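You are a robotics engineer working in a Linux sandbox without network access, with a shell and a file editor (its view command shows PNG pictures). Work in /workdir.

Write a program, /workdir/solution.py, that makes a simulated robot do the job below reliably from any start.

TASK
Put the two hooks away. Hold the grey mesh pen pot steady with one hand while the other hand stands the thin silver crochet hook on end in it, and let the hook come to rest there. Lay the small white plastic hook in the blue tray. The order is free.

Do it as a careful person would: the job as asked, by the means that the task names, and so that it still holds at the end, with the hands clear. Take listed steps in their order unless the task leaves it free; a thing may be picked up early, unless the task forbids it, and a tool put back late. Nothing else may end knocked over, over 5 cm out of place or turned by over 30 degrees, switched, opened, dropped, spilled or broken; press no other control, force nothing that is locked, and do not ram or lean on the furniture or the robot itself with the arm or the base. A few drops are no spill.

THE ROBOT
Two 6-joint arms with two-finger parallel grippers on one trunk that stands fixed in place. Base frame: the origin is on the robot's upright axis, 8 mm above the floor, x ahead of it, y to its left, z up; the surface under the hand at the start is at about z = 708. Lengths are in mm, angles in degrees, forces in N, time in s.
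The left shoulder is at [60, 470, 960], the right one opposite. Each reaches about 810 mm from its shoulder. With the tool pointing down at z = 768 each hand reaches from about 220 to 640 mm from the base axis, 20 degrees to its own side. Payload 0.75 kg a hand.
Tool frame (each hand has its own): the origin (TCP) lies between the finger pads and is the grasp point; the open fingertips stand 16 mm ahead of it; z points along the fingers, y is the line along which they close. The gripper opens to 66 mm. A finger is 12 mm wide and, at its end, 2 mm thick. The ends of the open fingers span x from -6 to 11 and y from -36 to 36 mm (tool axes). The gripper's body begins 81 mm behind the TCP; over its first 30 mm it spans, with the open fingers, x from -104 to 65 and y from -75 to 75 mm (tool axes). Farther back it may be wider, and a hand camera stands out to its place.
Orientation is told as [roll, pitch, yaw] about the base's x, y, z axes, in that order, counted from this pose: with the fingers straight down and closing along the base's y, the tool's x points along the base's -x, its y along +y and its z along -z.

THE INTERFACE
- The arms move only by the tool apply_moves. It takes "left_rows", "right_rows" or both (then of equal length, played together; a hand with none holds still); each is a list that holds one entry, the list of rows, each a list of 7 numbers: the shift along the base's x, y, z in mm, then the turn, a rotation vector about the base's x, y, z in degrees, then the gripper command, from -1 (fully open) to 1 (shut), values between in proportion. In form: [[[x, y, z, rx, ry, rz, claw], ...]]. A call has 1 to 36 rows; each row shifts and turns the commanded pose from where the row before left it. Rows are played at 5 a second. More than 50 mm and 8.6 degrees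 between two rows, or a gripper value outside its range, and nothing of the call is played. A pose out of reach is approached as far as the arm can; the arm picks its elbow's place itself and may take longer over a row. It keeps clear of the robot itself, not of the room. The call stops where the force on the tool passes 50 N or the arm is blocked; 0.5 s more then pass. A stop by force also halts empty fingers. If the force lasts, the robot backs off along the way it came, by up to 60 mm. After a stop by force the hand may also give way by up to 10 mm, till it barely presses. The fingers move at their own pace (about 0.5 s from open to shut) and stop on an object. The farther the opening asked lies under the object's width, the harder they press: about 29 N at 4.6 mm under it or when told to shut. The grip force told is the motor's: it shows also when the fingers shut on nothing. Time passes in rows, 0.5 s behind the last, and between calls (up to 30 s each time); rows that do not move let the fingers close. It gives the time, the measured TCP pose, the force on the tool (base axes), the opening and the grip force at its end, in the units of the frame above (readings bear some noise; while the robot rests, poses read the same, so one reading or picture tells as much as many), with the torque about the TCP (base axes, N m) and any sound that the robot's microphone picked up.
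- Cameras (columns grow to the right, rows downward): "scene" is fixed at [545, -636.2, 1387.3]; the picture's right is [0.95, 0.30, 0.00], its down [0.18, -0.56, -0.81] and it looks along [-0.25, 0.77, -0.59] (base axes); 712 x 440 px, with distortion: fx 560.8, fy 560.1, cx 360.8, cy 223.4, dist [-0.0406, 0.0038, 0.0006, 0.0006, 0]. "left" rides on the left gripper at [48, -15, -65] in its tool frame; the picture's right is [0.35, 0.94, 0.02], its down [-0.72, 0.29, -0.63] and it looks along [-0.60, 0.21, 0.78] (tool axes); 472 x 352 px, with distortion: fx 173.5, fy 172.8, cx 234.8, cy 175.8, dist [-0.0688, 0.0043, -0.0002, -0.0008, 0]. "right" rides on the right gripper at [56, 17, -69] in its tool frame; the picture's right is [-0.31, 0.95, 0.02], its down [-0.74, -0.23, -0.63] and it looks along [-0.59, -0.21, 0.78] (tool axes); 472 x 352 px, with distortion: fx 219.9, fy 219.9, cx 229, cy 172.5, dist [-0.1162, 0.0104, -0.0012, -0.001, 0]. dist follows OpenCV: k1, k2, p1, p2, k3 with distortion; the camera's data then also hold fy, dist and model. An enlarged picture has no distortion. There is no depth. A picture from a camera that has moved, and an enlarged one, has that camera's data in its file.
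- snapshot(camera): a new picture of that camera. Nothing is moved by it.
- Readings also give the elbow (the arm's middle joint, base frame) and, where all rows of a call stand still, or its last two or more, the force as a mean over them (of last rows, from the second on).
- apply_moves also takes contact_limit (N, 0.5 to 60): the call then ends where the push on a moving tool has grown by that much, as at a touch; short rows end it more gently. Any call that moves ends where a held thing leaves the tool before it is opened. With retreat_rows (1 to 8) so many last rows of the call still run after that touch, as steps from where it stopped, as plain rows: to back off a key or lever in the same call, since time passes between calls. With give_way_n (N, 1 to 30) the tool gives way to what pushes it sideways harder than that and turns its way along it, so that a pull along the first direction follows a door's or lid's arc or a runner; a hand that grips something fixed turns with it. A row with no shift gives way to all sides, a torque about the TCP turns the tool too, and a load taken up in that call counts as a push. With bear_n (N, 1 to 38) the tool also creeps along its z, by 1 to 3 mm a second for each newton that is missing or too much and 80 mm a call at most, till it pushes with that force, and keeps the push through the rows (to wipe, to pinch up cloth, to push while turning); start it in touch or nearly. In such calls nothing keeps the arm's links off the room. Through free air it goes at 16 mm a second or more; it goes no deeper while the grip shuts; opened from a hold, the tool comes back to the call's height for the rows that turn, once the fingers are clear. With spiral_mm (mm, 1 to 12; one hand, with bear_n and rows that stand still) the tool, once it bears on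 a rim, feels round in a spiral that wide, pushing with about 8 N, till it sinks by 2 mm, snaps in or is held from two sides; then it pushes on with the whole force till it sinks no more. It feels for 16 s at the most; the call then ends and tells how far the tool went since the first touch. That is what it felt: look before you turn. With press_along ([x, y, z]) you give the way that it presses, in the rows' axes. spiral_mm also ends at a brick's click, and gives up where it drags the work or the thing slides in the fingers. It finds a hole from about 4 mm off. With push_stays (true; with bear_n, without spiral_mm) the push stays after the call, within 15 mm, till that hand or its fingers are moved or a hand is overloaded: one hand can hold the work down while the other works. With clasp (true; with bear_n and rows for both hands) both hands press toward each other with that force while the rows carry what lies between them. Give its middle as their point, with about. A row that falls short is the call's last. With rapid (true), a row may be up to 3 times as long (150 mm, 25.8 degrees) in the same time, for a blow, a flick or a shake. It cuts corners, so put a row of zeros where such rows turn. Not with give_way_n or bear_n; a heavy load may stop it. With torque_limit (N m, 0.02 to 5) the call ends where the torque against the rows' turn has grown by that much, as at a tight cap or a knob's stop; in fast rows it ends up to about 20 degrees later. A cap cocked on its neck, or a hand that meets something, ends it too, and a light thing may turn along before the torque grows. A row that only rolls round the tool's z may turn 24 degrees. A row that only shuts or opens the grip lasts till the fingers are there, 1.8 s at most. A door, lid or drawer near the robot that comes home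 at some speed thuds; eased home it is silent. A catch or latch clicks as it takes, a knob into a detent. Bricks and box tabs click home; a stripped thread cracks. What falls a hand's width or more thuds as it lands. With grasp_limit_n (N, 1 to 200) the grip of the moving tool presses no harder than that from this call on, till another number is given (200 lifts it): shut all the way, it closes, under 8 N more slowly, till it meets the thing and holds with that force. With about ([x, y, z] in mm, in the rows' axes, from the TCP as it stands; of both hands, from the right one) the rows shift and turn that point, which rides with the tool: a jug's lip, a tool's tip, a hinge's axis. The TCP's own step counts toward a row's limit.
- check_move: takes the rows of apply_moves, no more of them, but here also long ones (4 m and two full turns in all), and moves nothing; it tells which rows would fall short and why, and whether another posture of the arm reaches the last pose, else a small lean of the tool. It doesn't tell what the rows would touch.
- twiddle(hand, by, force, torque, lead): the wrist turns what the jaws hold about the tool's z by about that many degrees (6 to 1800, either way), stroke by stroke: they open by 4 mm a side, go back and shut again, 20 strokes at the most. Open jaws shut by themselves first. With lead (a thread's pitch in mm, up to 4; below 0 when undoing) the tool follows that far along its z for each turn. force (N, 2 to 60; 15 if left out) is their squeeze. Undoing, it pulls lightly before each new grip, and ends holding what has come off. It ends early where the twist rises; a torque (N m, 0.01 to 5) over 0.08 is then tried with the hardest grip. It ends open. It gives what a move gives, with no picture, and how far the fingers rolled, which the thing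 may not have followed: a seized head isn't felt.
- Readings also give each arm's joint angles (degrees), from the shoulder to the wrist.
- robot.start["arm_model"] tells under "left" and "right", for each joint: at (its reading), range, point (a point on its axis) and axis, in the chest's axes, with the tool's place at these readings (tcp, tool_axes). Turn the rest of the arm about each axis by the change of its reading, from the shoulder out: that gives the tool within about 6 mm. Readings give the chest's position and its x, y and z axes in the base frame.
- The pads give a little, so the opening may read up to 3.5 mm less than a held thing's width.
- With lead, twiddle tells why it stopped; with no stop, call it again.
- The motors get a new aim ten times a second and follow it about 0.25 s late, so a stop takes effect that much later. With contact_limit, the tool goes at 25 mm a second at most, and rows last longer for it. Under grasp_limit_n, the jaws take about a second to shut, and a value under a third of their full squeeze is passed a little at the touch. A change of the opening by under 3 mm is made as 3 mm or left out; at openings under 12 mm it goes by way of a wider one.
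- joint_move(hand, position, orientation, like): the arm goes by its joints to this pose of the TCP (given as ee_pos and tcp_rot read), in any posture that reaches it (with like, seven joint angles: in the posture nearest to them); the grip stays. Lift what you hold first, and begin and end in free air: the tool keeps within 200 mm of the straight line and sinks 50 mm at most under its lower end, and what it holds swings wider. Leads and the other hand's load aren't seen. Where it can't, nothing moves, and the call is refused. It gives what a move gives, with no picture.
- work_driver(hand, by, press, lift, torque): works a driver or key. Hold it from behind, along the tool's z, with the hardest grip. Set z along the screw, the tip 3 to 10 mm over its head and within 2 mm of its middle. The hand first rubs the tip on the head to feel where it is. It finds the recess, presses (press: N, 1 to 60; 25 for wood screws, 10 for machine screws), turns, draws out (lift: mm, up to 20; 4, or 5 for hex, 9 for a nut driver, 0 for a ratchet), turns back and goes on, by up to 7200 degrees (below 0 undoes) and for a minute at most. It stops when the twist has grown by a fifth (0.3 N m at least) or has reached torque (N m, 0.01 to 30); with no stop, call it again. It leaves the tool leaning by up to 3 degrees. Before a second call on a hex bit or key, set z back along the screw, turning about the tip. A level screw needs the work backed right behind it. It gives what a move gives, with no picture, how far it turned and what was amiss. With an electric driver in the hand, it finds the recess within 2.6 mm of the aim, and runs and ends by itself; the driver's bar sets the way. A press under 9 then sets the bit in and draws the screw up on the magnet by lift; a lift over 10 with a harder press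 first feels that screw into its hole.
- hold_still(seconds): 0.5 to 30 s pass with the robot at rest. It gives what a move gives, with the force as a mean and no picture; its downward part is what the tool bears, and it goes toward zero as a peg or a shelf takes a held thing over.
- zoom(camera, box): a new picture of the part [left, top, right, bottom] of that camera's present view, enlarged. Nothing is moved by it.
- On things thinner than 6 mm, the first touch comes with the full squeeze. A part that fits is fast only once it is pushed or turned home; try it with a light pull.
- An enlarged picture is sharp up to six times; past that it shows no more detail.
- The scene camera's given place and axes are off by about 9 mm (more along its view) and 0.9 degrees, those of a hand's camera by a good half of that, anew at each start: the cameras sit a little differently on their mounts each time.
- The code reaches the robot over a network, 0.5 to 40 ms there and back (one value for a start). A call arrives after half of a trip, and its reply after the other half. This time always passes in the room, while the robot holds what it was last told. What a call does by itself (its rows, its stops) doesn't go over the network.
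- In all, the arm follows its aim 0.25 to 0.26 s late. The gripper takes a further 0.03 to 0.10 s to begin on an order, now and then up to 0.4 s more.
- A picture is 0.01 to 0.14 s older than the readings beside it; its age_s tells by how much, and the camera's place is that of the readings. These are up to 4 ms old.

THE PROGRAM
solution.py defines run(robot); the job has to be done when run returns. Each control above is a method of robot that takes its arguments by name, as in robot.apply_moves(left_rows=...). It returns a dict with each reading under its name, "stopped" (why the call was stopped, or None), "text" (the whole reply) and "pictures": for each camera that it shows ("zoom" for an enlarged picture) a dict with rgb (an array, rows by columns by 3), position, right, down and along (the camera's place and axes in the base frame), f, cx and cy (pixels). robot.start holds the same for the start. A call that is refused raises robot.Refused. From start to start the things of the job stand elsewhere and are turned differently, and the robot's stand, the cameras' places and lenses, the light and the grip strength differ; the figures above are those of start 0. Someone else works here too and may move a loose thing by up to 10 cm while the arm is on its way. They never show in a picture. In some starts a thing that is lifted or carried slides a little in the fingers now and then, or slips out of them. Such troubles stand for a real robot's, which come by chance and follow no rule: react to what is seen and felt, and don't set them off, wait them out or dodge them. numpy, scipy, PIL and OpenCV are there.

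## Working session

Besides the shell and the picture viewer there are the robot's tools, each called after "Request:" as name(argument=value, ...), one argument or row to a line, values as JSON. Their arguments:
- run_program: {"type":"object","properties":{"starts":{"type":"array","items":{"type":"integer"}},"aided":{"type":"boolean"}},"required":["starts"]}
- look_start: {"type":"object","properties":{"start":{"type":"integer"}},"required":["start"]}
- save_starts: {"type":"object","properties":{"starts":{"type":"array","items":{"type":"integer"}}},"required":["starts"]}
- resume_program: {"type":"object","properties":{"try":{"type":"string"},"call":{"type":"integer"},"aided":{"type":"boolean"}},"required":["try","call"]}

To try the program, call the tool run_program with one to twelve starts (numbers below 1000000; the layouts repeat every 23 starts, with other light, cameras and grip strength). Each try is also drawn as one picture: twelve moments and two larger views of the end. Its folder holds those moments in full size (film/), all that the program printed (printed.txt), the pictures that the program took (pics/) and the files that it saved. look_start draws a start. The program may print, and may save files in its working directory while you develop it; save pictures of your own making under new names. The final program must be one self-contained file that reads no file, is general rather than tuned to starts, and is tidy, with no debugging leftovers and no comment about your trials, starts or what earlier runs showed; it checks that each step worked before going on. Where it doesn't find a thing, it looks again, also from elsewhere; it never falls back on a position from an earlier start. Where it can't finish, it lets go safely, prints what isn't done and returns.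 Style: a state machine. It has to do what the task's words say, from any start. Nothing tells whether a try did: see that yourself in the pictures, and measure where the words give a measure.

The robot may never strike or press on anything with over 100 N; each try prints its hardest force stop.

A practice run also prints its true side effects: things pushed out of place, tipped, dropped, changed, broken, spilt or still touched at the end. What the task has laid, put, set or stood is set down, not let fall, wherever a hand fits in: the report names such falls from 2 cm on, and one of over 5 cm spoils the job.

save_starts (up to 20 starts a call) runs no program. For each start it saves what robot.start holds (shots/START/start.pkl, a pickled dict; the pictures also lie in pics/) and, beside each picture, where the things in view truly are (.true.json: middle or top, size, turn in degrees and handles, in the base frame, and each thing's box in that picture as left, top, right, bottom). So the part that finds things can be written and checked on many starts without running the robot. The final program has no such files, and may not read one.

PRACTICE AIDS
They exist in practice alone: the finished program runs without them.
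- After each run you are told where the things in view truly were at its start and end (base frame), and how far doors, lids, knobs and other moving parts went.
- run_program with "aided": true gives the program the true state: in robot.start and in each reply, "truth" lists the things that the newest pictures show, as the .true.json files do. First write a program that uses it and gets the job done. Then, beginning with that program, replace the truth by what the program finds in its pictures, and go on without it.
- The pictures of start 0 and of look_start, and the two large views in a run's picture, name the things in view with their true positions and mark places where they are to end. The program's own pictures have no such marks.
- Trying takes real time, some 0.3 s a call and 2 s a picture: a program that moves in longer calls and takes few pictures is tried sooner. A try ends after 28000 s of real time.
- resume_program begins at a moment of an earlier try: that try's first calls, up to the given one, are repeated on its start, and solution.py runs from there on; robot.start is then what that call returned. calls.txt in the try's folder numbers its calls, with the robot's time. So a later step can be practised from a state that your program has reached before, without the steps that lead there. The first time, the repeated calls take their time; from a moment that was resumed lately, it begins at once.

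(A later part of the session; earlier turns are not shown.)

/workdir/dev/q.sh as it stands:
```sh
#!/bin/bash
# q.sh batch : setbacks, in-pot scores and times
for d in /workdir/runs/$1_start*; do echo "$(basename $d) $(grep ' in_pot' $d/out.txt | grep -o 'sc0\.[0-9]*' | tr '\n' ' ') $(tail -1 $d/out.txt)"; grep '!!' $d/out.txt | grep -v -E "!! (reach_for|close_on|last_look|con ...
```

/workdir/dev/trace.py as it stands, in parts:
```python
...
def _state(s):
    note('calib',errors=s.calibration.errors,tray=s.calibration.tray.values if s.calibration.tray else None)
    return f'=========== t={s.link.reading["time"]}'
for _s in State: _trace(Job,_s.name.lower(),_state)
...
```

Request:
run_program(
  starts=[50,51,52,53,56,57,58,59,60,61],
  aided=true,
)

```text
start 50: the program ran to its end; ended at 301 s after 184 calls; force stops 0; side effects: none; picture: runs/025_start50/film.png
truly, at the start (base frame, mm): pen pot middle [411.0, 42.0, 771.0], turned -34.0 degrees; crochet hook middle [399.0, 481.0, 729.0], turned 38.0 degrees; pot top [411.0, 42.0, 730.0], turned -34.0 degrees; white printed hook middle [296.0, 427.0, 740.0], turned 151.0 degrees; blue parts tray top [444.0, 221.0, 729.0], turned -85.0 degrees; plate cleaner bottle trigger middle [580.0, 508.0, 897.0], turned to -0.0 degrees (shut 0.0, open 20.0); press heater switch middle [549.0, 34.0, 759.0], turned to -12.0 degrees (shut -12.0, open 12.0); blue parts tray middle [444.0, 221.0, 739.0], turned 5.0 degrees; plate cleaner bottle middle [553.0, 520.0, 833.0], turned 156.0 degrees; press handle middle [613.0, -41.0, 862.0], slid to -0.0 (shut 0.0, open 42.0); press cord middle [577.0, 122.0, 745.0]; blue mounting block middle [542.0, -136.0, 736.0], turned 0.0 degrees; kitchen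 scale tare button middle [518.0, 330.0, 745.0], slid to -0.0 (shut 0.0, open 2.0); insert press middle [603.0, -22.0, 828.0], turned 0.0 degrees; press plug middle [569.0, 219.0, 766.0], turned 0.0 degrees; dryer start key middle [554.0, -190.0, 766.0], slid to -0.0 (shut 0.0, open 1.0)
truly, at the end (base frame, mm): pen pot middle [406.0, 41.0, 771.0], turned -26.0 degrees; crochet hook middle [426.0, 53.0, 785.0], turned 165.0 degrees; pot top [406.0, 41.0, 730.0], turned -26.0 degrees; white printed hook middle [444.0, 219.0, 744.0], turned 147.0 degrees; blue parts tray top [444.0, 221.0, 729.0], turned -85.0 degrees; blue parts tray middle [444.0, 221.0, 739.0], turned 5.0 degrees; kitchen scale tare button middle [518.0, 330.0, 745.0], slid to -0.0 (shut 0.0, open 2.0); dryer heat dial middle [555.0, -314.0, 776.0], turned to 0.0 degrees (shut 0.0, open 90.0); plate cleaner bottle middle [553.0, 520.0, 833.0], turned 156.0 degrees; plate cleaner bottle trigger middle [580.0, 508.0, 897.0], turned to -0.0 degrees (shut 0.0, open 20.0); press plug middle [569.0, 219.0, 766.0], turned 0.0 degrees; dryer start key middle [554.0, -190.0, 766.0], slid to -0.0 (shut 0.0, open 1.0)
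truly, parts that move: plate cleaner bottle trigger turns from 0 (shut) to 20 (open) degrees: -0 at the start, -0 to -0 on the way, -0 at the end; press heater switch turns from -12 (shut) to 12 (open) degrees: -12 at the start, -12 to -12 on the way, -12 at the end; press handle slides from 0 (shut) to 42 (open) mm: -0 at the start, -0 to -0 on the way, -0 at the end; kitchen scale tare button slides from 0 (shut) to 2 (open) mm: -0 at the start, -0 to -0 on the way, -0 at the end; dryer start key slides from 0 (shut) to 1 (open) mm: -0 at the start, -0 to -0 on the way, -0 at the end; dryer lid turns from 0 (shut) to 100 (open) degrees: -0 at the start, -0 to -0 on the way, -0 at the end; brass insert slides from 0 (shut) to 5 (open) mm: 0 at the start, 0 to 0 on the way, 0 at the end; dryer heat dial turns from 0 (shut) to 90 (open) degrees: 0 at the start, 0 to 0 on the way, 0 at the end

start 51: the program ran to its end; ended at 339 s after 211 calls; force stops 0; side effects: none; picture: runs/025_start51/film.png
truly, at the start (base frame, mm): pen pot middle [361.0, -43.0, 833.0], turned 125.0 degrees; crochet hook middle [353.0, 443.0, 789.0], turned -8.0 degrees; pot top [361.0, -43.0, 790.0], turned 125.0 degrees; white printed hook middle [345.0, 318.0, 801.0], turned -120.0 degrees; blue parts tray top [456.0, 209.0, 789.0], turned -69.0 degrees; plate cleaner bottle trigger middle [559.0, 509.0, 971.0], turned to -0.0 degrees (shut 0.0, open 20.0); blue parts tray middle [456.0, 209.0, 800.0], turned 21.0 degrees; plate cleaner bottle middle [536.0, 489.0, 901.0], turned -139.0 degrees; kitchen scale tare button middle [545.0, 281.0, 806.0], slid to -0.0 (shut 0.0, open 2.0); press heater switch middle [589.0, -50.0, 821.0], turned to -12.0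 degrees (shut -12.0, open 12.0); press plug middle [597.0, 151.0, 829.0], turned 4.0 degrees; press cord middle [613.0, 47.0, 807.0]; kitchen scale middle [629.0, 343.0, 795.0], turned -86.0 degrees; press handle middle [663.0, -127.0, 932.0], slid to -0.0 (shut 0.0, open 46.0); lid middle [645.0, 500.0, 823.0], turned -92.0 degrees; insert press middle [652.0, -107.0, 896.0], turned 4.0 degrees
truly, at the end (base frame, mm): pen pot middle [358.0, -45.0, 833.0], turned 123.0 degrees; crochet hook middle [373.0, -29.0, 845.0], turned -113.0 degrees; pot top [358.0, -45.0, 790.0], turned 123.0 degrees; white printed hook middle [458.0, 207.0, 804.0], turned -120.0 degrees; blue parts tray top [456.0, 209.0, 789.0], turned -69.0 degrees; blue parts tray middle [456.0, 209.0, 800.0], turned 21.0 degrees; dryer start key middle [611.0, -292.0, 829.0], slid to -0.0 (shut 0.0, open 2.0); plate cleaner bottle middle [536.0, 489.0, 901.0], turned -139.0 degrees; kitchen scale tare button middle [545.0, 281.0, 806.0], slid to -0.0 (shut 0.0, open 2.0); plate cleaner bottle trigger middle [559.0, 509.0, 971.0], turned to -0.0 degrees (shut 0.0, open 20.0); press heater switch middle [589.0, -50.0, 821.0], turned to -12.0 degrees (shut -12.0, open 12.0); press handle middle [663.0, -127.0, 932.0], slid to -0.0 (shut 0.0, open 46.0); dryer heat dial middle [621.0, -425.0, 840.0], turned to 0.0 degrees (shut 0.0, open 90.0)
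truly, parts that move: plate cleaner bottle trigger turns from 0 (shut) to 20 (open) degrees: -0 at the start, -0 to -0 on the way, -0 at the end; kitchen scale tare button slides from 0 (shut) to 2 (open) mm: -0 at the start, -0 to -0 on the way, -0 at the end; press heater switch turns from -12 (shut) to 12 (open) degrees: -12 at the start, -12 to -12 on the way, -12 at the end; press handle slides from 0 (shut) to 46 (open) mm: -0 at the start, -0 to -0 on the way, -0 at the end; dryer start key slides from 0 (shut) to 2 (open) mm: -0 at the start, -0 to -0 on the way, -0 at the end; dryer heat dial turns from 0 (shut) to 90 (open) degrees: 0 at the start, 0 to 0 on the way, 0 at the end

start 52: the program ran to its end; ended at 342 s after 210 calls; force stops 0; side effects: none; picture: runs/025_start52/film.png
truly, at the start (base frame, mm): pen pot middle [426.0, -48.0, 873.0], turned -71.0 degrees; crochet hook middle [330.0, 404.0, 824.0], turned -88.0 degrees; pot top [426.0, -48.0, 826.0], turned -71.0 degrees; white printed hook middle [312.0, 327.0, 838.0], turned 65.0 degrees; blue parts tray top [332.0, 168.0, 825.0], turned 33.0 degrees; dryer heat dial middle [550.0, -470.0, 878.0], turned to 0.0 degrees (shut 0.0, open 90.0); light strip switch middle [617.0, -599.0, 882.0], turned to 12.0 degrees (shut -12.0, open 12.0); heat key middle [615.0, -626.0, 879.0], slid to -0.0 (shut 0.0, open 2.0); home key middle [615.0, -653.0, 879.0], slid to -0.0 (shut 0.0, open 2.0); stop key middle [616.0, -680.0, 879.0], slid to -0.0 (shut 0.0, open 2.0); model dial middle [641.0, -616.0, 889.0], turned to 0.0 degrees (shut 0.0, open 90.0); plate cleaner bottle trigger middle [508.0, 522.0, 1015.0], turned to -0.0 degrees (shut 0.0, open 20.0); print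 key middle [616.0, -707.0, 879.0], slid to -0.0 (shut 0.0, open 2.0); plate cleaner bottle middle [488.0, 495.0, 942.0], turned -127.0 degrees; printer power switch middle [644.0, -701.0, 882.0], turned to 12.0 degrees (shut -12.0, open 12.0); spool dryer middle [642.0, -409.0, 862.0], turned 0.0 degrees
truly, at the end (base frame, mm): pen pot middle [426.0, -46.0, 873.0], turned -72.0 degrees; crochet hook middle [441.0, -26.0, 887.0], turned -54.0 degrees; pot top [426.0, -46.0, 826.0], turned -72.0 degrees; white printed hook middle [335.0, 165.0, 842.0], turned 61.0 degrees; blue parts tray top [333.0, 166.0, 825.0], turned 33.0 degrees; plate cleaner bottle trigger middle [508.0, 522.0, 1015.0], turned to -0.0 degrees (shut 0.0, open 20.0); plate cleaner bottle middle [488.0, 495.0, 942.0], turned -127.0 degrees; blue parts tray middle [333.0, 166.0, 837.0], turned 123.0 degrees; teal glue applicator middle [564.0, 566.0, 857.0], turned 37.0 degrees; kitchen scale middle [580.0, 307.0, 831.0], turned -68.0 degrees
truly, parts that move: dryer heat dial turns from 0 (shut) to 90 (open) degrees: 0 at the start, 0 to 0 on the way, 0 at the end; light strip switch turns from -12 (shut) to 12 (open) degrees: 12 at the start, 12 to 12 on the way, 12 at the end; heat key slides from 0 (shut) to 2 (open) mm: -0 at the start, -0 to -0 on the way, -0 at the end; home key slides from 0 (shut) to 2 (open) mm: -0 at the start, -0 to -0 on the way, -0 at the end; stop key slides from 0 (shut) to 2 (open) mm: -0 at the start, -0 to -0 on the way, -0 at the end; model dial turns from 0 (shut) to 90 (open) degrees: 0 at the start, 0 to 0 on the way, 0 at the end; plate cleaner bottle trigger turns from 0 (shut) to 20 (open) degrees: -0 at the start, -0 to -0 on the way, -0 at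 the end; print key slides from 0 (shut) to 2 (open) mm: -0 at the start, -0 to -0 on the way, -0 at the end

start 53: the program ran to its end; ended at 299 s after 190 calls; force stops 0; side effects: none; picture: runs/025_start53/film.png
truly, at the start (base frame, mm): pen pot middle [459.0, -111.0, 870.0], turned -10.0 degrees; crochet hook middle [494.0, 269.0, 824.0], turned -2.0 degrees; pot top [459.0, -111.0, 825.0], turned -10.0 degrees; white printed hook middle [403.0, 166.0, 836.0], turned -56.0 degrees; blue parts tray top [486.0, 67.0, 824.0], turned 19.0 degrees; blue parts tray middle [486.0, 67.0, 836.0], turned 109.0 degrees; kitchen scale tare button middle [642.0, 177.0, 842.0], slid to -0.0 (shut 0.0, open 2.0); press heater switch middle [622.0, -171.0, 857.0], turned to -12.0 degrees (shut -12.0, open 12.0); press plug middle [670.0, 33.0, 866.0], turned -7.0 degrees
truly, at the end (base frame, mm): pen pot middle [461.0, -112.0, 870.0], turned -13.0 degrees; crochet hook middle [468.0, -90.0, 883.0], turned -64.0 degrees; pot top [461.0, -112.0, 825.0], turned -13.0 degrees; white printed hook middle [486.0, 67.0, 840.0], turned -57.0 degrees; blue parts tray top [486.0, 67.0, 824.0], turned 19.0 degrees; blue parts tray middle [486.0, 67.0, 836.0], turned 109.0 degrees
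truly, parts that move: kitchen scale tare button slides from 0 (shut) to 2 (open) mm: -0 at the start, -0 to -0 on the way, -0 at the end; press heater switch turns from -12 (shut) to 12 (open) degrees: -12 at the start, -12 to -12 on the way, -12 at the end; press handle slides from 0 (shut) to 48 (open) mm: -0 at the start, -0 to -0 on the way, -0 at the end; dryer lid turns from 0 (shut) to 100 (open) degrees: -0 at the start, -0 to -0 on the way, -0 at the end; brass insert slides from 0 (shut) to 6 (open) mm: 0 at the start, 0 to 0 on the way, 0 at the end; dryer start key slides from 0 (shut) to 2 (open) mm: -0 at the start, -0 to -0 on the way, -0 at the end

start 56: the program ran to its end; ended at 280 s after 174 calls; force stops 0; side effects: none; picture: runs/025_start56/film.png
truly, at the start (base frame, mm): pen pot middle [357.0, -121.0, 850.0], turned 108.0 degrees; crochet hook middle [499.0, 369.0, 805.0], turned -137.0 degrees; pot top [357.0, -121.0, 806.0], turned 108.0 degrees; white printed hook middle [424.0, 240.0, 817.0], turned -19.0 degrees; blue parts tray top [454.0, 97.0, 805.0], turned 27.0 degrees; blue parts tray middle [454.0, 97.0, 816.0], turned 117.0 degrees; kitchen scale tare button middle [600.0, 223.0, 822.0], slid to -0.0 (shut 0.0, open 2.0); press heater switch middle [614.0, -144.0, 838.0], turned to -12.0 degrees (shut -12.0, open 12.0); plate cleaner bottle middle [640.0, 459.0, 920.0], turned -157.0 degrees; plate cleaner bottle trigger middle [670.0, 472.0, 992.0], turned to -0.0 degrees (shut 0.0, open 20.0); press plug middle [659.0, 57.0, 846.0], turned -6.0 degrees; press cord middle [656.0, -51.0, 823.0]; blue mounting block middle [533.0, -325.0, 813.0], turned 28.0 degrees; press handle middle [675.0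, -235.0, 952.0], slid to -0.0 (shut 0.0, open 47.0)
truly, at the end (base frame, mm): pen pot middle [358.0, -120.0, 850.0], turned 109.0 degrees; crochet hook middle [342.0, -142.0, 864.0], turned 65.0 degrees; pot top [358.0, -120.0, 806.0], turned 109.0 degrees; white printed hook middle [455.0, 96.0, 821.0], turned -19.0 degrees; blue parts tray top [455.0, 96.0, 805.0], turned 27.0 degrees; blue parts tray middle [455.0, 96.0, 816.0], turned 117.0 degrees; blue mounting block middle [533.0, -325.0, 813.0], turned 28.0 degrees
truly, parts that move: kitchen scale tare button slides from 0 (shut) to 2 (open) mm: -0 at the start, -0 to -0 on the way, -0 at the end; press heater switch turns from -12 (shut) to 12 (open) degrees: -12 at the start, -12 to -12 on the way, -12 at the end; plate cleaner bottle trigger turns from 0 (shut) to 20 (open) degrees: -0 at the start, -0 to -0 on the way, -0 at the end; press handle slides from 0 (shut) to 47 (open) mm: -0 at the start, -0 to -0 on the way, -0 at the end; dryer start key slides from 0 (shut) to 2 (open) mm: -0 at the start, -0 to -0 on the way, -0 at the end; dryer heat dial turns from 0 (shut) to 90 (open) degrees: 0 at the start, 0 to 0 on the way, 0 at the end; dryer lid turns from 0 (shut) to 100 (open) degrees: -0 at the start, -0 to -0 on the way, -0 at the end; brass insert slides from 0 (shut) to 5 (open) mm: 0 at the start, 0 to 0 on the way, 0 at the end

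start 57: the program ran to its end; ended at 1166 s after 873 calls; force stops 0; side effects: none; picture: runs/025_start57/film.png
truly, at the start (base frame, mm): pen pot middle [501.0, 23.0, 833.0], turned -105.0 degrees; crochet hook middle [520.0, 278.0, 787.0], turned -150.0 degrees; pot top [501.0, 23.0, 789.0], turned -105.0 degrees; white printed hook middle [405.0, 188.0, 799.0], turned -31.0 degrees; blue parts tray top [525.0, 125.0, 788.0], turned -97.0 degrees; blue parts tray middle [525.0, 125.0, 798.0], turned -7.0 degrees; press heater switch middle [615.0, -111.0, 819.0], turned to -12.0 degrees (shut -12.0, open 12.0); press plug middle [656.0, 86.0, 828.0], turned -5.0 degrees; press cord middle [655.0, -20.0, 805.0]; press handle middle [677.0, -199.0, 931.0], slid to -0.0 (shut 0.0, open 46.0); insert press middle [669.0, -178.0, 895.0], turned -5.0 degrees; kitchen scale tare button middle [626.0, 222.0, 804.0], slid to -0.0 (shut 0.0, open 2.0); brass insert middle [591.0, -294.0, 807.0], slid to 0.0 (shut 0.0, open 5.0); blue mounting block middle [591.0, -294.0, 795.0], turned -5.0 degrees; dryer plug middle [748.0, 78.0, 828.0], turned -5.0 degrees
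truly, at the end (base frame, mm): pen pot middle [438.0, 17.0, 833.0], turned -103.0 degrees; crochet hook middle [457.0, 29.0, 845.0], turned -158.0 degrees; pot top [438.0, 17.0, 789.0], turned -103.0 degrees; white printed hook middle [527.0, 125.0, 803.0], turned -45.0 degrees; blue parts tray top [525.0, 125.0, 788.0], turned -97.0 degrees; dryer start key middle [598.0, -354.0, 828.0], slid to -0.0 (shut 0.0, open 2.0); brass insert middle [591.0, -294.0, 807.0], slid to 0.0 (shut 0.0, open 5.0); blue mounting block middle [591.0, -294.0, 795.0], turned -5.0 degrees; blue parts tray middle [525.0, 125.0, 798.0], turned -7.0 degrees
truly, parts that move: press heater switch turns from -12 (shut) to 12 (open) degrees: -12 at the start, -12 to -12 on the way, -12 at the end; press handle slides from 0 (shut) to 46 (open) mm: -0 at the start, -0 to -0 on the way, -0 at the end; kitchen scale tare button slides from 0 (shut) to 2 (open) mm: -0 at the start, -0 to -0 on the way, -0 at the end; brass insert slides from 0 (shut) to 5 (open) mm: 0 at the start, 0 to 0 on the way, 0 at the end; dryer start key slides from 0 (shut) to 2 (open) mm: -0 at the start, -0 to -0 on the way, -0 at the end; dryer heat dial turns from 0 (shut) to 90 (open) degrees: 0 at the start, 0 to 0 on the way, 0 at the end; dryer lid turns from 0 (shut) to 100 (open) degrees: -0 at the start, -0 to -0 on the way, -0 at the end; plate cleaner bottle trigger turns from 0 (shut) to 20 (open) degrees: -0 at the start, -0 to -0 on the way, -0 at the end

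start 58: the program ran to its end; ended at 303 s after 185 calls; force stops 0; side effects: none; picture: runs/025_start58/film.png
truly, at the start (base frame, mm): pen pot middle [271.0, -46.0, 781.0], turned 92.0 degrees; crochet hook middle [316.0, 422.0, 733.0], turned 169.0 degrees; pot top [271.0, -46.0, 734.0], turned 92.0 degrees; white printed hook middle [228.0, 166.0, 746.0], turned -62.0 degrees; blue parts tray top [367.0, 265.0, 733.0], turned -97.0 degrees; plate cleaner bottle trigger middle [483.0, 483.0, 905.0], turned to -0.0 degrees (shut 0.0, open 20.0); plate cleaner bottle middle [454.0, 490.0, 839.0], turned 166.0 degrees; press heater switch middle [464.0, -47.0, 763.0], turned to -12.0 degrees (shut -12.0, open 12.0); press plug middle [501.0, 140.0, 771.0], turned -5.0 degrees; press cord middle [501.0, 40.0, 750.0]; blue parts tray middle [367.0, 265.0, 744.0], turned -7.0 degrees; press handle middle [522.0, -130.0, 869.0], slid to -0.0 (shut 0.0, open 43.0); kitchen scale tare button middle [472.0, 269.0, 749.0], slid to -0.0 (shut 0.0, open 2.0); insert press middle [514.0, -109.0, 835.0], turned -5.0 degrees; dryer plug middle [588.0, 133.0, 771.0], turned -5.0 degrees; kitchen scale middle [560.0, 315.0, 739.0], turned -95.0 degrees
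truly, at the end (base frame, mm): pen pot middle [272.0, -46.0, 781.0], turned 90.0 degrees; crochet hook middle [292.0, -28.0, 795.0], turned -110.0 degrees; pot top [272.0, -46.0, 735.0], turned 90.0 degrees; white printed hook middle [368.0, 264.0, 750.0], turned -62.0 degrees; blue parts tray top [367.0, 264.0, 733.0], turned -98.0 degrees; blue parts tray middle [367.0, 264.0, 744.0], turned -8.0 degrees; dryer heat dial middle [438.0, -402.0, 781.0], turned to 0.0 degrees (shut 0.0, open 90.0); plate cleaner bottle trigger middle [483.0, 483.0, 905.0], turned to -0.0 degrees (shut 0.0, open 20.0); plate cleaner bottle middle [454.0, 490.0, 839.0], turned 166.0 degrees; blue mounting block middle [442.0, -220.0, 740.0], turned -5.0 degrees; kitchen scale tare button middle [472.0, 269.0, 749.0], slid to -0.0 (shut 0.0, open 2.0); spool dryer middle [526.0, -354.0, 767.0], turned -5.0 degrees; light strip switch middle [488.0, -523.0, 785.0], turned to 12.0 degrees (shut -12.0, open 12.0); dryer lid middle [553.0, -351.0, 808.0], turned to -0.0 degrees (shut 0.0, open 100.0); heat key middle [484.0, -548.0, 782.0], slid to -0.0 (shut 0.0, open 1.0); press handle middle [522.0, -130.0, 869.0], slid to -0.0 (shut 0.0, open 43.0)
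truly, parts that move: plate cleaner bottle trigger turns from 0 (shut) to 20 (open) degrees: -0 at the start, -0 to -0 on the way, -0 at the end; press heater switch turns from -12 (shut) to 12 (open) degrees: -12 at the start, -12 to -12 on the way, -12 at the end; press handle slides from 0 (shut) to 43 (open) mm: -0 at the start, -0 to -0 on the way, -0 at the end; kitchen scale tare button slides from 0 (shut) to 2 (open) mm: -0 at the start, -0 to -0 on the way, -0 at the end; dryer lid turns from 0 (shut) to 100 (open) degrees: -0 at the start, -0 to -0 on the way, -0 at the end; brass insert slides from 0 (shut) to 5 (open) mm: 0 at the start, 0 to 0 on the way, 0 at the end; dryer heat dial turns from 0 (shut) to 90 (open) degrees: 0 at the start, 0 to 0 on the way, 0 at the end; light strip switch turns from -12 (shut) to 12 (open) degrees: 12 at the start, 12 to 12 on the way, 12 at the end

start 59: the program ran to its end; ended at 322 s after 197 calls; force stops 0; side effects: none; picture: runs/025_start59/film.png
truly, at the start (base frame, mm): pen pot middle [474.0, -14.0, 862.0], turned 85.0 degrees; crochet hook middle [350.0, 365.0, 811.0], turned 139.0 degrees; pot top [474.0, -14.0, 813.0], turned 85.0 degrees; white printed hook middle [266.0, 181.0, 825.0], turned -23.0 degrees; blue parts tray top [417.0, 186.0, 811.0], turned 168.0 degrees; blue parts tray middle [417.0, 186.0, 822.0], turned -102.0 degrees; kitchen scale tare button middle [535.0, 264.0, 828.0], slid to -0.0 (shut 0.0, open 2.0); plate cleaner bottle middle [520.0, 532.0, 927.0], turned -117.0 degrees; dryer heat dial middle [605.0, -446.0, 863.0], turned to 0.0 degrees (shut 0.0, open 90.0); heat key middle [680.0, -594.0, 865.0], slid to -0.0 (shut 0.0, open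 2.0); light strip switch middle [679.0, -567.0, 867.0], turned to 12.0 degrees (shut -12.0, open 12.0); home key middle [682.0, -621.0, 865.0], slid to -0.0 (shut 0.0, open 2.0); stop key middle [684.0, -647.0, 865.0], slid to -0.0 (shut 0.0, open 2.0); press plug middle [581.0, 148.0, 853.0], turned 4.0 degrees; model dial middle [704.0, -583.0, 874.0], turned to 0.0 degrees (shut 0.0, open 90.0); kitchen scale middle [618.0, 333.0, 818.0], turned -83.0 degrees
truly, at the end (base frame, mm): pen pot middle [468.0, 50.0, 862.0], turned 87.0 degrees; crochet hook middle [466.0, 53.0, 867.0], turned -162.0 degrees; pot top [468.0, 50.0, 813.0], turned 87.0 degrees; white printed hook middle [417.0, 186.0, 829.0], turned -22.0 degrees; blue parts tray top [417.0, 186.0, 811.0], turned 168.0 degrees; blue parts tray middle [417.0, 186.0, 822.0], turned -102.0 degrees; kitchen scale tare button middle [535.0, 264.0, 828.0], slid to -0.0 (shut 0.0, open 2.0); plate cleaner bottle middle [520.0, 532.0, 927.0], turned -117.0 degrees; dryer start key middle [595.0, -309.0, 853.0], slid to -0.0 (shut 0.0, open 2.0); brass insert middle [578.0, -249.0, 832.0], slid to 0.0 (shut 0.0, open 5.0); blue mounting block middle [578.0, -249.0, 819.0], turned 4.0 degrees; dryer heat dial middle [605.0, -446.0, 863.0], turned to 0.0 degrees (shut 0.0, open 90.0)
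truly, parts that move: kitchen scale tare button slides from 0 (shut) to 2 (open) mm: -0 at the start, -0 to -0 on the way, -0 at the end; dryer heat dial turns from 0 (shut) to 90 (open) degrees: 0 at the start, 0 to 0 on the way, 0 at the end; heat key slides from 0 (shut) to 2 (open) mm: -0 at the start, -0 to -0 on the way, -0 at the end; light strip switch turns from -12 (shut) to 12 (open) degrees: 12 at the start, 12 to 12 on the way, 12 at the end; home key slides from 0 (shut) to 2 (open) mm: -0 at the start, -0 to -0 on the way, -0 at the end; stop key slides from 0 (shut) to 2 (open) mm: -0 at the start, -0 to -0 on the way, -0 at the end; model dial turns from 0 (shut) to 90 (open) degrees: 0 at the start, 0 to 0 on the way, 0 at the end; press handle slides from 0 (shut) to 47 (open) mm: -0 at the start, -0 to -0 on the way, -0 at the end

start 60: the program ran to its end; ended at 293 s after 181 calls; force stops 0; side effects: none; picture: runs/025_start60/film.png
truly, at the start (base frame, mm): pen pot middle [462.0, -26.0, 856.0], turned 111.0 degrees; crochet hook middle [432.0, 442.0, 808.0], turned -107.0 degrees; pot top [462.0, -26.0, 809.0], turned 111.0 degrees; white printed hook middle [342.0, 319.0, 821.0], turned -178.0 degrees; blue parts tray top [520.0, 177.0, 808.0], turned 20.0 degrees; plate cleaner bottle trigger middle [583.0, 501.0, 994.0], turned to -0.0 degrees (shut 0.0, open 20.0); plate cleaner bottle middle [554.0, 516.0, 923.0], turned 152.0 degrees; kitchen scale tare button middle [591.0, 298.0, 825.0], slid to -0.0 (shut 0.0, open 2.0); blue parts tray middle [520.0, 177.0, 820.0], turned 110.0 degrees; dryer heat dial middle [687.0, -418.0, 860.0], turned to 0.0 degrees (shut 0.0, open 90.0); heat key middle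 [764.0, -564.0, 862.0], slid to -0.0 (shut 0.0, open 2.0); home key middle [767.0, -591.0, 862.0], slid to -0.0 (shut 0.0, open 2.0); light strip switch middle [763.0, -538.0, 864.0], turned to 12.0 degrees (shut -12.0, open 12.0); print key middle [771.0, -643.0, 861.0], slid to -0.0 (shut 0.0, open 2.0); press plug middle [651.0, 171.0, 849.0], turned 5.0 degrees; model dial middle [788.0, -552.0, 871.0], turned to 0.0 degrees (shut 0.0, open 90.0)
truly, at the end (base frame, mm): pen pot middle [462.0, -26.0, 856.0], turned 110.0 degrees; crochet hook middle [436.0, -27.0, 870.0], turned 7.0 degrees; pot top [462.0, -26.0, 809.0], turned 110.0 degrees; white printed hook middle [517.0, 176.0, 825.0], turned 161.0 degrees; blue parts tray top [520.0, 177.0, 808.0], turned 20.0 degrees; plate cleaner bottle middle [554.0, 516.0, 923.0], turned 152.0 degrees; plate cleaner bottle trigger middle [583.0, 501.0, 994.0], turned to -0.0 degrees (shut 0.0, open 20.0); blue parts tray middle [520.0, 177.0, 820.0], turned 110.0 degrees; kitchen scale tare button middle [591.0, 298.0, 825.0], slid to -0.0 (shut 0.0, open 2.0)
truly, parts that move: plate cleaner bottle trigger turns from 0 (shut) to 20 (open) degrees: -0 at the start, -0 to -0 on the way, -0 at the end; kitchen scale tare button slides from 0 (shut) to 2 (open) mm: -0 at the start, -0 to -0 on the way, -0 at the end; dryer heat dial turns from 0 (shut) to 90 (open) degrees: 0 at the start, 0 to 0 on the way, 0 at the end; heat key slides from 0 (shut) to 2 (open) mm: -0 at the start, -0 to -0 on the way, -0 at the end; home key slides from 0 (shut) to 2 (open) mm: -0 at the start, -0 to -0 on the way, -0 at the end; light strip switch turns from -12 (shut) to 12 (open) degrees: 12 at the start, 12 to 12 on the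 way, 12 at the end; print key slides from 0 (shut) to 2 (open) mm: -0 at the start, -0 to -0 on the way, -0 at the end; model dial turns from 0 (shut) to 90 (open) degrees: 0 at the start, 0 to 0 on the way, 0 at the end

start 61: the program ran to its end; ended at 367 s after 202 calls; force stops 0; side effects: none; picture: runs/025_start61/film.png
truly, at the start (base frame, mm): pen pot middle [396.0, 74.0, 777.0], turned 70.0 degrees; crochet hook middle [324.0, 347.0, 731.0], turned -81.0 degrees; pot top [396.0, 74.0, 733.0], turned 70.0 degrees; white printed hook middle [321.0, 238.0, 744.0], turned -17.0 degrees; blue parts tray top [423.0, 244.0, 733.0], turned -101.0 degrees; plate cleaner bottle middle [454.0, 587.0, 838.0], turned -178.0 degrees; kitchen scale tare button middle [485.0, 365.0, 747.0], slid to -0.0 (shut 0.0, open 2.0); press heater switch middle [522.0, 47.0, 762.0], turned to -12.0 degrees (shut -12.0, open 12.0); press handle middle [590.0, -29.0, 867.0], slid to -0.0 (shut 0.0, open 43.0); blue mounting block middle [466.0, -129.0, 739.0], turned -2.0 degrees; blue parts tray middle [423.0, 244.0, 743.0], turned -11.0 degrees; kitchen scale middle [575.0, 406.0, 738.0], turned -98.0 degrees; lid middle [594.0, 570.0, 763.0], turned -73.0 degrees; press plug middle [538.0, 237.0, 770.0], turned 2.0 degrees; press cord middle [549.0, 138.0, 748.0]; insert press middle [579.0, -9.0, 833.0], turned 2.0 degrees
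truly, at the end (base frame, mm): pen pot middle [397.0, 80.0, 777.0], turned 70.0 degrees; crochet hook middle [423.0, 72.0, 793.0], turned 160.0 degrees; pot top [397.0, 80.0, 733.0], turned 70.0 degrees; white printed hook middle [424.0, 242.0, 749.0], turned -17.0 degrees; blue parts tray top [424.0, 244.0, 733.0], turned -101.0 degrees; blue parts tray middle [424.0, 244.0, 743.0], turned -11.0 degrees; plate cleaner bottle middle [454.0, 587.0, 838.0], turned -178.0 degrees; plate cleaner bottle trigger middle [484.0, 589.0, 904.0], turned to -0.0 degrees (shut 0.0, open 20.0); dryer heat dial middle [537.0, -309.0, 779.0], turned to 0.0 degrees (shut 0.0, open 90.0); press plug middle [538.0, 237.0, 770.0], turned 2.0 degrees; blue mounting block middle [466.0, -129.0, 739.0], turned -2.0 degrees; dryer start key middle [533.0, -183.0, 770.0], slid to -0.0 (shut 0.0, open 1.0); kitchen scale middle [575.0, 406.0, 738.0], turned -98.0 degrees; light strip switch middle [599.0, -423.0, 783.0], turned to 12.0 degrees (shut -12.0, open 12.0); heat key middle [599.0, -448.0, 781.0], slid to -0.0 (shut 0.0, open 1.0)
truly, parts that move: kitchen scale tare button slides from 0 (shut) to 2 (open) mm: -0 at the start, -0 to -0 on the way, -0 at the end; press heater switch turns from -12 (shut) to 12 (open) degrees: -12 at the start, -12 to -12 on the way, -12 at the end; press handle slides from 0 (shut) to 43 (open) mm: -0 at the start, -0 to -0 on the way, -0 at the end; dryer start key slides from 0 (shut) to 1 (open) mm: -0 at the start, -0 to -0 on the way, -0 at the end; dryer heat dial turns from 0 (shut) to 90 (open) degrees: 0 at the start, 0 to 0 on the way, 0 at the end; dryer lid turns from 0 (shut) to 100 (open) degrees: -0 at the start, -0 to -0 on the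 way, -0 at the end; light strip switch turns from -12 (shut) to 12 (open) degrees: 12 at the start, 12 to 12 on the way, 12 at the end; plate cleaner bottle trigger turns from 0 (shut) to 20 (open) degrees: -0 at the start, -0 to -0 on the way, -0 at the end
```

```bash
cd /workdir/dev && ./q.sh 025 12; grep -E "===" ../runs/025_start57/out.txt | sed 's/===========//; s/State.//' | awk '{printf "%s %s, ", $1,$2}' | cut -c1-2000; echo; grep -E "===" ../runs/025_start59/out.txt | awk '{printf "%s %s, ", $1,$2}'; grep -E "===" ../runs/025_start61/out.txt | awk '{printf "%s %s, ", $1,$2}'
```

```text
025_start50 sc0.40 sc0.44  [184] real 429 cpu 60 rss 215
[69] !! pick_white_hook -> Setback the white hook is no longer under the hand
025_start51 sc0.46 sc0.53  [211] real 460 cpu 59 rss 209
[126] !! pick_crochet_hook -> Setback the left arm stopped in row 5 (left hand): the held thing left the tool; the commanded pose is now the measured one
025_start52 sc0.73 sc0.60  [210] real 528 cpu 120 rss 290
[67] !! pick_white_hook -> Setback the white hook is no longer under the hand
025_start53 sc0.62 sc0.63  [190] real 429 cpu 62 rss 223
[64] !! pick_white_hook -> Setback the white hook is no longer under the hand
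025_start56 sc0.63 sc0.33  [174] real 392 cpu 49 rss 211
025_start57 sc0.23 sc0.22 sc0.21 sc0.30 sc0.21 sc0.22 sc0.20 sc0.28 sc0.21 sc0.26 sc0.20 sc0.25 sc0.21 sc0.27 sc0.28 sc0.52  [873] real 1526 cpu 463 rss 588
[99] !! hold_pot -> Setback the pen pot is no longer under the hand
[178] !! survey -> Setback the crochet hook is not seen in the pot
[279] !! pick_crochet_hook -> Setback the crochet hook is not where it was seen
[373] !! choose -> NoWay a thing was not found or is out of reach
[459] !! choose -> NoWay a thing was not found or is out of reach
[585] !! pick_crochet_hook -> Setback the crochet hook is not where it was seen
[678] !! choose -> NoWay a thing was not found or is out of reach
[781] !! pick_crochet_hook -> Setback the crochet hook is not where it was seen
025_start58 sc0.40 sc0.52  [185] real 439 cpu 64 rss 226
[66] !! pick_white_hook -> Setback the white hook is no longer under the hand
025_start59 sc0.64 sc0.36  [197] real 423 cpu 57 rss 235
[111] !! hold_pot -> Setback the pen pot is no longer under the hand
025_start60 sc0.70 sc0.46  [181] real 427 cpu 70 rss 241
[66] !! pick_white_hook -> Setback the white hook is no longer under the hand
025_start61 sc0.55 sc0.58  [202] real 587 cpu 147 rss 255
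[4] find_tray, [47] calibrate, [59] survey, [59] choose, [70] pick_white_hook, [86] lay_white_hook, [93] survey, [93] choose, [99] recover, [112] survey, [112] choose, [124] hold_pot, [143] pick_crochet_hook, [163] stand_crochet_hook, [169] release_pot, [178] recover, [257] survey, [257] choose, [275] hold_pot, [285] recover, [373] survey, [373] recover, [382] look_around, [459] survey, [459] recover, [468] look_around, [570] survey, [570] choose, [581] hold_pot, [590] recover, [678] survey, [678] recover, [686] look_around, [760] survey, [760] choose, [777] hold_pot, [786] recover, [873] survey, [873] choose, 

[4] find_tray, [51] calibrate, [63] survey, [63] choose, [74] pick_white_hook, [96] lay_white_hook, [103] survey, [103] choose, [112] recover, [126] survey, [126] choose, [138] hold_pot, [159] pick_crochet_hook, [182] stand_crochet_hook, [188] release_pot, [197] survey, [197] choose, [4] find_tray, [49] calibrate, [62] survey, [62] choose, [74] pick_white_hook, [92] lay_white_hook, [115] survey, [115] choose, [127] hold_pot, [146] pick_crochet_hook, [171] stand_crochet_hook, [177] release_pot, [202] survey, [202] choose, 
```

```bash
cd /workdir/dev && wc -l src/*.py && cat src/85_scout.py
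```

```text
  148 src/10_base.py
   80 src/20_view.py
   81 src/25_edges.py
  211 src/30_tray.py
  237 src/40_things.py
  110 src/50_room.py
  286 src/60_arm.py
  124 src/70_eyes.py
  205 src/80_plans.py
  190 src/85_scout.py
  300 src/90_job.py
 1972 total
# --------------------------------------------------------------------------------------
# Keeping track of the things
# --------------------------------------------------------------------------------------

LIKELY, CONFIRMED, SURE = 0.33, 0.41, 0.5  # scores of a find
IN_POT = 0.31  # a score that no part of an empty pot reaches
WORKSPACE = np.array([420.0, 100.0, 800.0])  # where to look as long as nothing has been seen


class Scout:
    """Looks for the things, from the scene camera and with both hands, and notes their places."""

    def __init__(self, eyes, room):
        self.eyes, self.arms, self.room = eyes, eyes.arms, room
        self.tray = None
        self.things = {}
        self.first = {}  # each thing as it was first seen for sure
        self.misses = []  # finds that a close look did not bear out
        self.postures = {side: [arm.q] for side, arm in self.arms.items()}
        room.fence_off(WORKSPACE[2] + TALLEST)

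    @property
    def middle(self):
        return self.tray.place if self.tray else WORKSPACE

    def work_area(self, step):
        places = places_round(self.middle, 490, step)
        return places[(places[:, 0] > 190) & (places[:, 0] < 720) & (reaches(places).min(0) < 760)]

    def note(self, thing):
        self.things[type(thing)] = thing
        self.room.put(thing)
        if self.first.setdefault(type(thing), thing).score < min(thing.score, SURE):
            self.first[type(thing)] = thing
        return thing

    def forget(self, kind):
        self.things.pop(kind, None)
        self.room.solids.pop(kind.NAME, None)

    def note_tray(self, tray):
        self.tray = tray
        self.room.lay_table(tray)

    def park(self, *arms):
        sight_lines = self.eyes.sight_lines(self.work_area(70))
        for arm in arms:
            arm.travel(parking_pose(arm, sight_lines, max(self.middle[2] + 200, 960)))
            if arm.claw > -1:
                arm.grip(FULL_GAP)

    def overlook(self, arm, target, steepness):
        """Bring a hand camera to a new place high above the target. Tells whether it got there."""
        used = self.postures[arm.side]
        try:
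            used.append(overlooking_pose(arm, target, used, steepness))
            arm.travel(used[-1])
        except NoWay:
            return False
        arm.rest()
        return True

    def outlooks(self):
        """Cameras to search from, one after the other; the hands' are brought into place."""
        yield "scene"
        for side, aside in (("left", 170), ("right", -170), ("left", 300), ("left", 0)):
            if self.overlook(self.arms[side], self.middle + [-40, aside, 0], 53 * DEG):
                yield side
                self.park(self.arms[side])

    def sight_tray(self, camera, margin):
        """Add a picture of the tray to the calibration. Tells whether the tray showed."""
        calibration = self.eyes.calibration
        view = self.eyes.zoom(camera, calibration.tray.hull_points(), margin)
        tray, outline = spot_tray(view, calibration.tray, 130)
        if tray is not None:
            calibration.add(view, outline)
            self.note_tray(calibration.tray)
            doubt = 50 if len(calibration.sightings) == 1 else 0
            self.room.fence_off(self.middle[2] + TALLEST + doubt)
        return tray is not None

    def follow_tray(self, camera):
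        """Look whether the tray is still at its place, or near. Tells whether it was seen."""
        view = self.eyes.zoom(camera, cube(self.tray.place, np.array([150, 150, 0])))
        tray = spot_tray(view, self.tray, 130)[0]
        if tray is not None:
            self.note_tray(tray)
        return tray is not None

    def find(self, kind, edges, places, stances):
        sizes = [self.things[Pot].size] if Pot in self.things else np.arange(82, 118, 4)
        return kind.search(edges, places, sizes, stances, grow=kind is Pot)

    def examine(self, camera, thing, reach):
        """The best find of the thing's kind near it, in an enlarged picture. One view can mistake
        how a thing lies, so the other camera's picture of it has a say as well."""
        spread = np.linalg.norm((thing.corners - thing.centre)[:, :2], axis=1).max() + reach + 12
        ring = thing.centre + spread * Pot.AROUND
        half = UP * (thing.centre[2] - thing.bottom)
        edges = Edges(self.eyes.zoom(camera, np.vstack([ring - half, ring + half])))
        places = places_round(np.array([*thing.centre[:2], self.middle[2]]), reach)
        finds = self.find(type(thing), edges, places, len(thing.STANCES))
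        if thing.view and thing.view.camera != camera and len(thing.STANCES) > 1:
            earlier = Edges(thing.view)
            finds.append(thing.fitted(edges, self.room.table))
            finds.sort(key=lambda find: -find.score - find.fitted(earlier, self.room.table).score)
        return finds[0] if finds else thing.moved(np.zeros(7))

    def trust(self, find):
        return find.score - 0.15 * sum(miss.NAME == find.NAME and find.distance(miss) < 20
                                       for miss in self.misses)

    def search(self, kinds):
        """Find these kinds of things on the table, from as many outlooks as it takes."""
        trust = dict.fromkeys(kinds, LIKELY)

        def consider(find):
            if self.trust(find) > trust[type(find)]:
                trust[type(find)] = self.trust(find)
                self.note(find)

        tray_seen = False
        for camera in self.outlooks():
            tray_seen = tray_seen or self.follow_tray(camera)
            edges = None
            for kind in kinds:
                if trust[kind] < SURE and kind in self.things:
                    consider(self.examine(camera, self.things[kind], 15))
                for stances in sorted({1, len(kind.STANCES)}):
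                    if trust[kind] < SURE:
                        edges = edges or Edges(self.eyes.panorama(camera, self.work_area(40)))
                        for find in distinct(self.find(kind, edges, self.work_area(3), stances))[:3]:
                            consider(self.examine(camera, find, 6))
            if tray_seen and all(value >= SURE for value in trust.values()):
                break
        for kind in kinds:
            if trust[kind] <= LIKELY:
                self.forget(kind)

    def face(self, arm, thing, near, steepness):
        """Bring the hand camera close over the thing, in a posture not far from near."""
        look = looking_poses(arm, thing.centre, near, steepness).best(f"to look at the {thing.NAME}")
        arm.travel(arm.joints(look.tcp, look.axes))
        arm.rest()

    def confirm(self, arm, kind, near):
        thing = self.things[kind]
        self.face(arm, thing, near, 67 * DEG)
        find = self.examine(arm.side, thing, 24)
        if find.score < SURE:
            find = max(find, self.examine(arm.side, find, 6), key=lambda find: find.score)
        if find.score < CONFIRMED:
            self.misses.append(thing)
            raise Setback(f"the {kind.NAME} is not where it was seen")
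        return self.note(find)

    def last_look(self, arm, kind):
        """The thing as the hand sees it from just above, where parts of it are out of sight."""
        thing = self.things[kind]
        edges = Edges(self.eyes.zoom(arm.side, thing.corners, 8 * DEG))
        finds = [thing.fitted(edges, self.room.table + by) for by in ((-3, 0, 3) if kind is Pot else [0])]
        for find in finds:
            outline = find.local_outline(edges.view)
            seen = arm.sees(edges.view, find.placed(outline[0]))
            find.score = find.match(edges, 0.7, outline)[0, seen].sum() / max(seen.sum(), len(seen) / 4)
        find = max(finds, key=lambda find: find.score)
        if find.score < CONFIRMED:
            raise Setback(f"the {kind.NAME} is no longer under the hand")
        return self.note(find)

    def rod_in_pot(self, arm):
        """Whether the crochet hook shows in the pot, in its last picture and in one from above."""
        pot = self.things[Pot]
        self.face(arm, pot, arm.q, 90 * DEG)
        rods = [find_in_pot(seen) for seen in (pot, self.examine(arm.side, pot, 15))
                if seen.score > LIKELY]
        self.park(arm)
        if np.mean([rod.score for rod in rods]) < IN_POT:
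            return False
        self.note(max(rods, key=lambda rod: rod.score))
        return True


def distinct(finds):
    """The finds that are nearly as good as the best and have no better one close by."""
    return [find for k, find in enumerate(finds) if find.score > finds[0].score - 0.15
            and all(find.distance(better) > 30 for better in finds[:k])]
```

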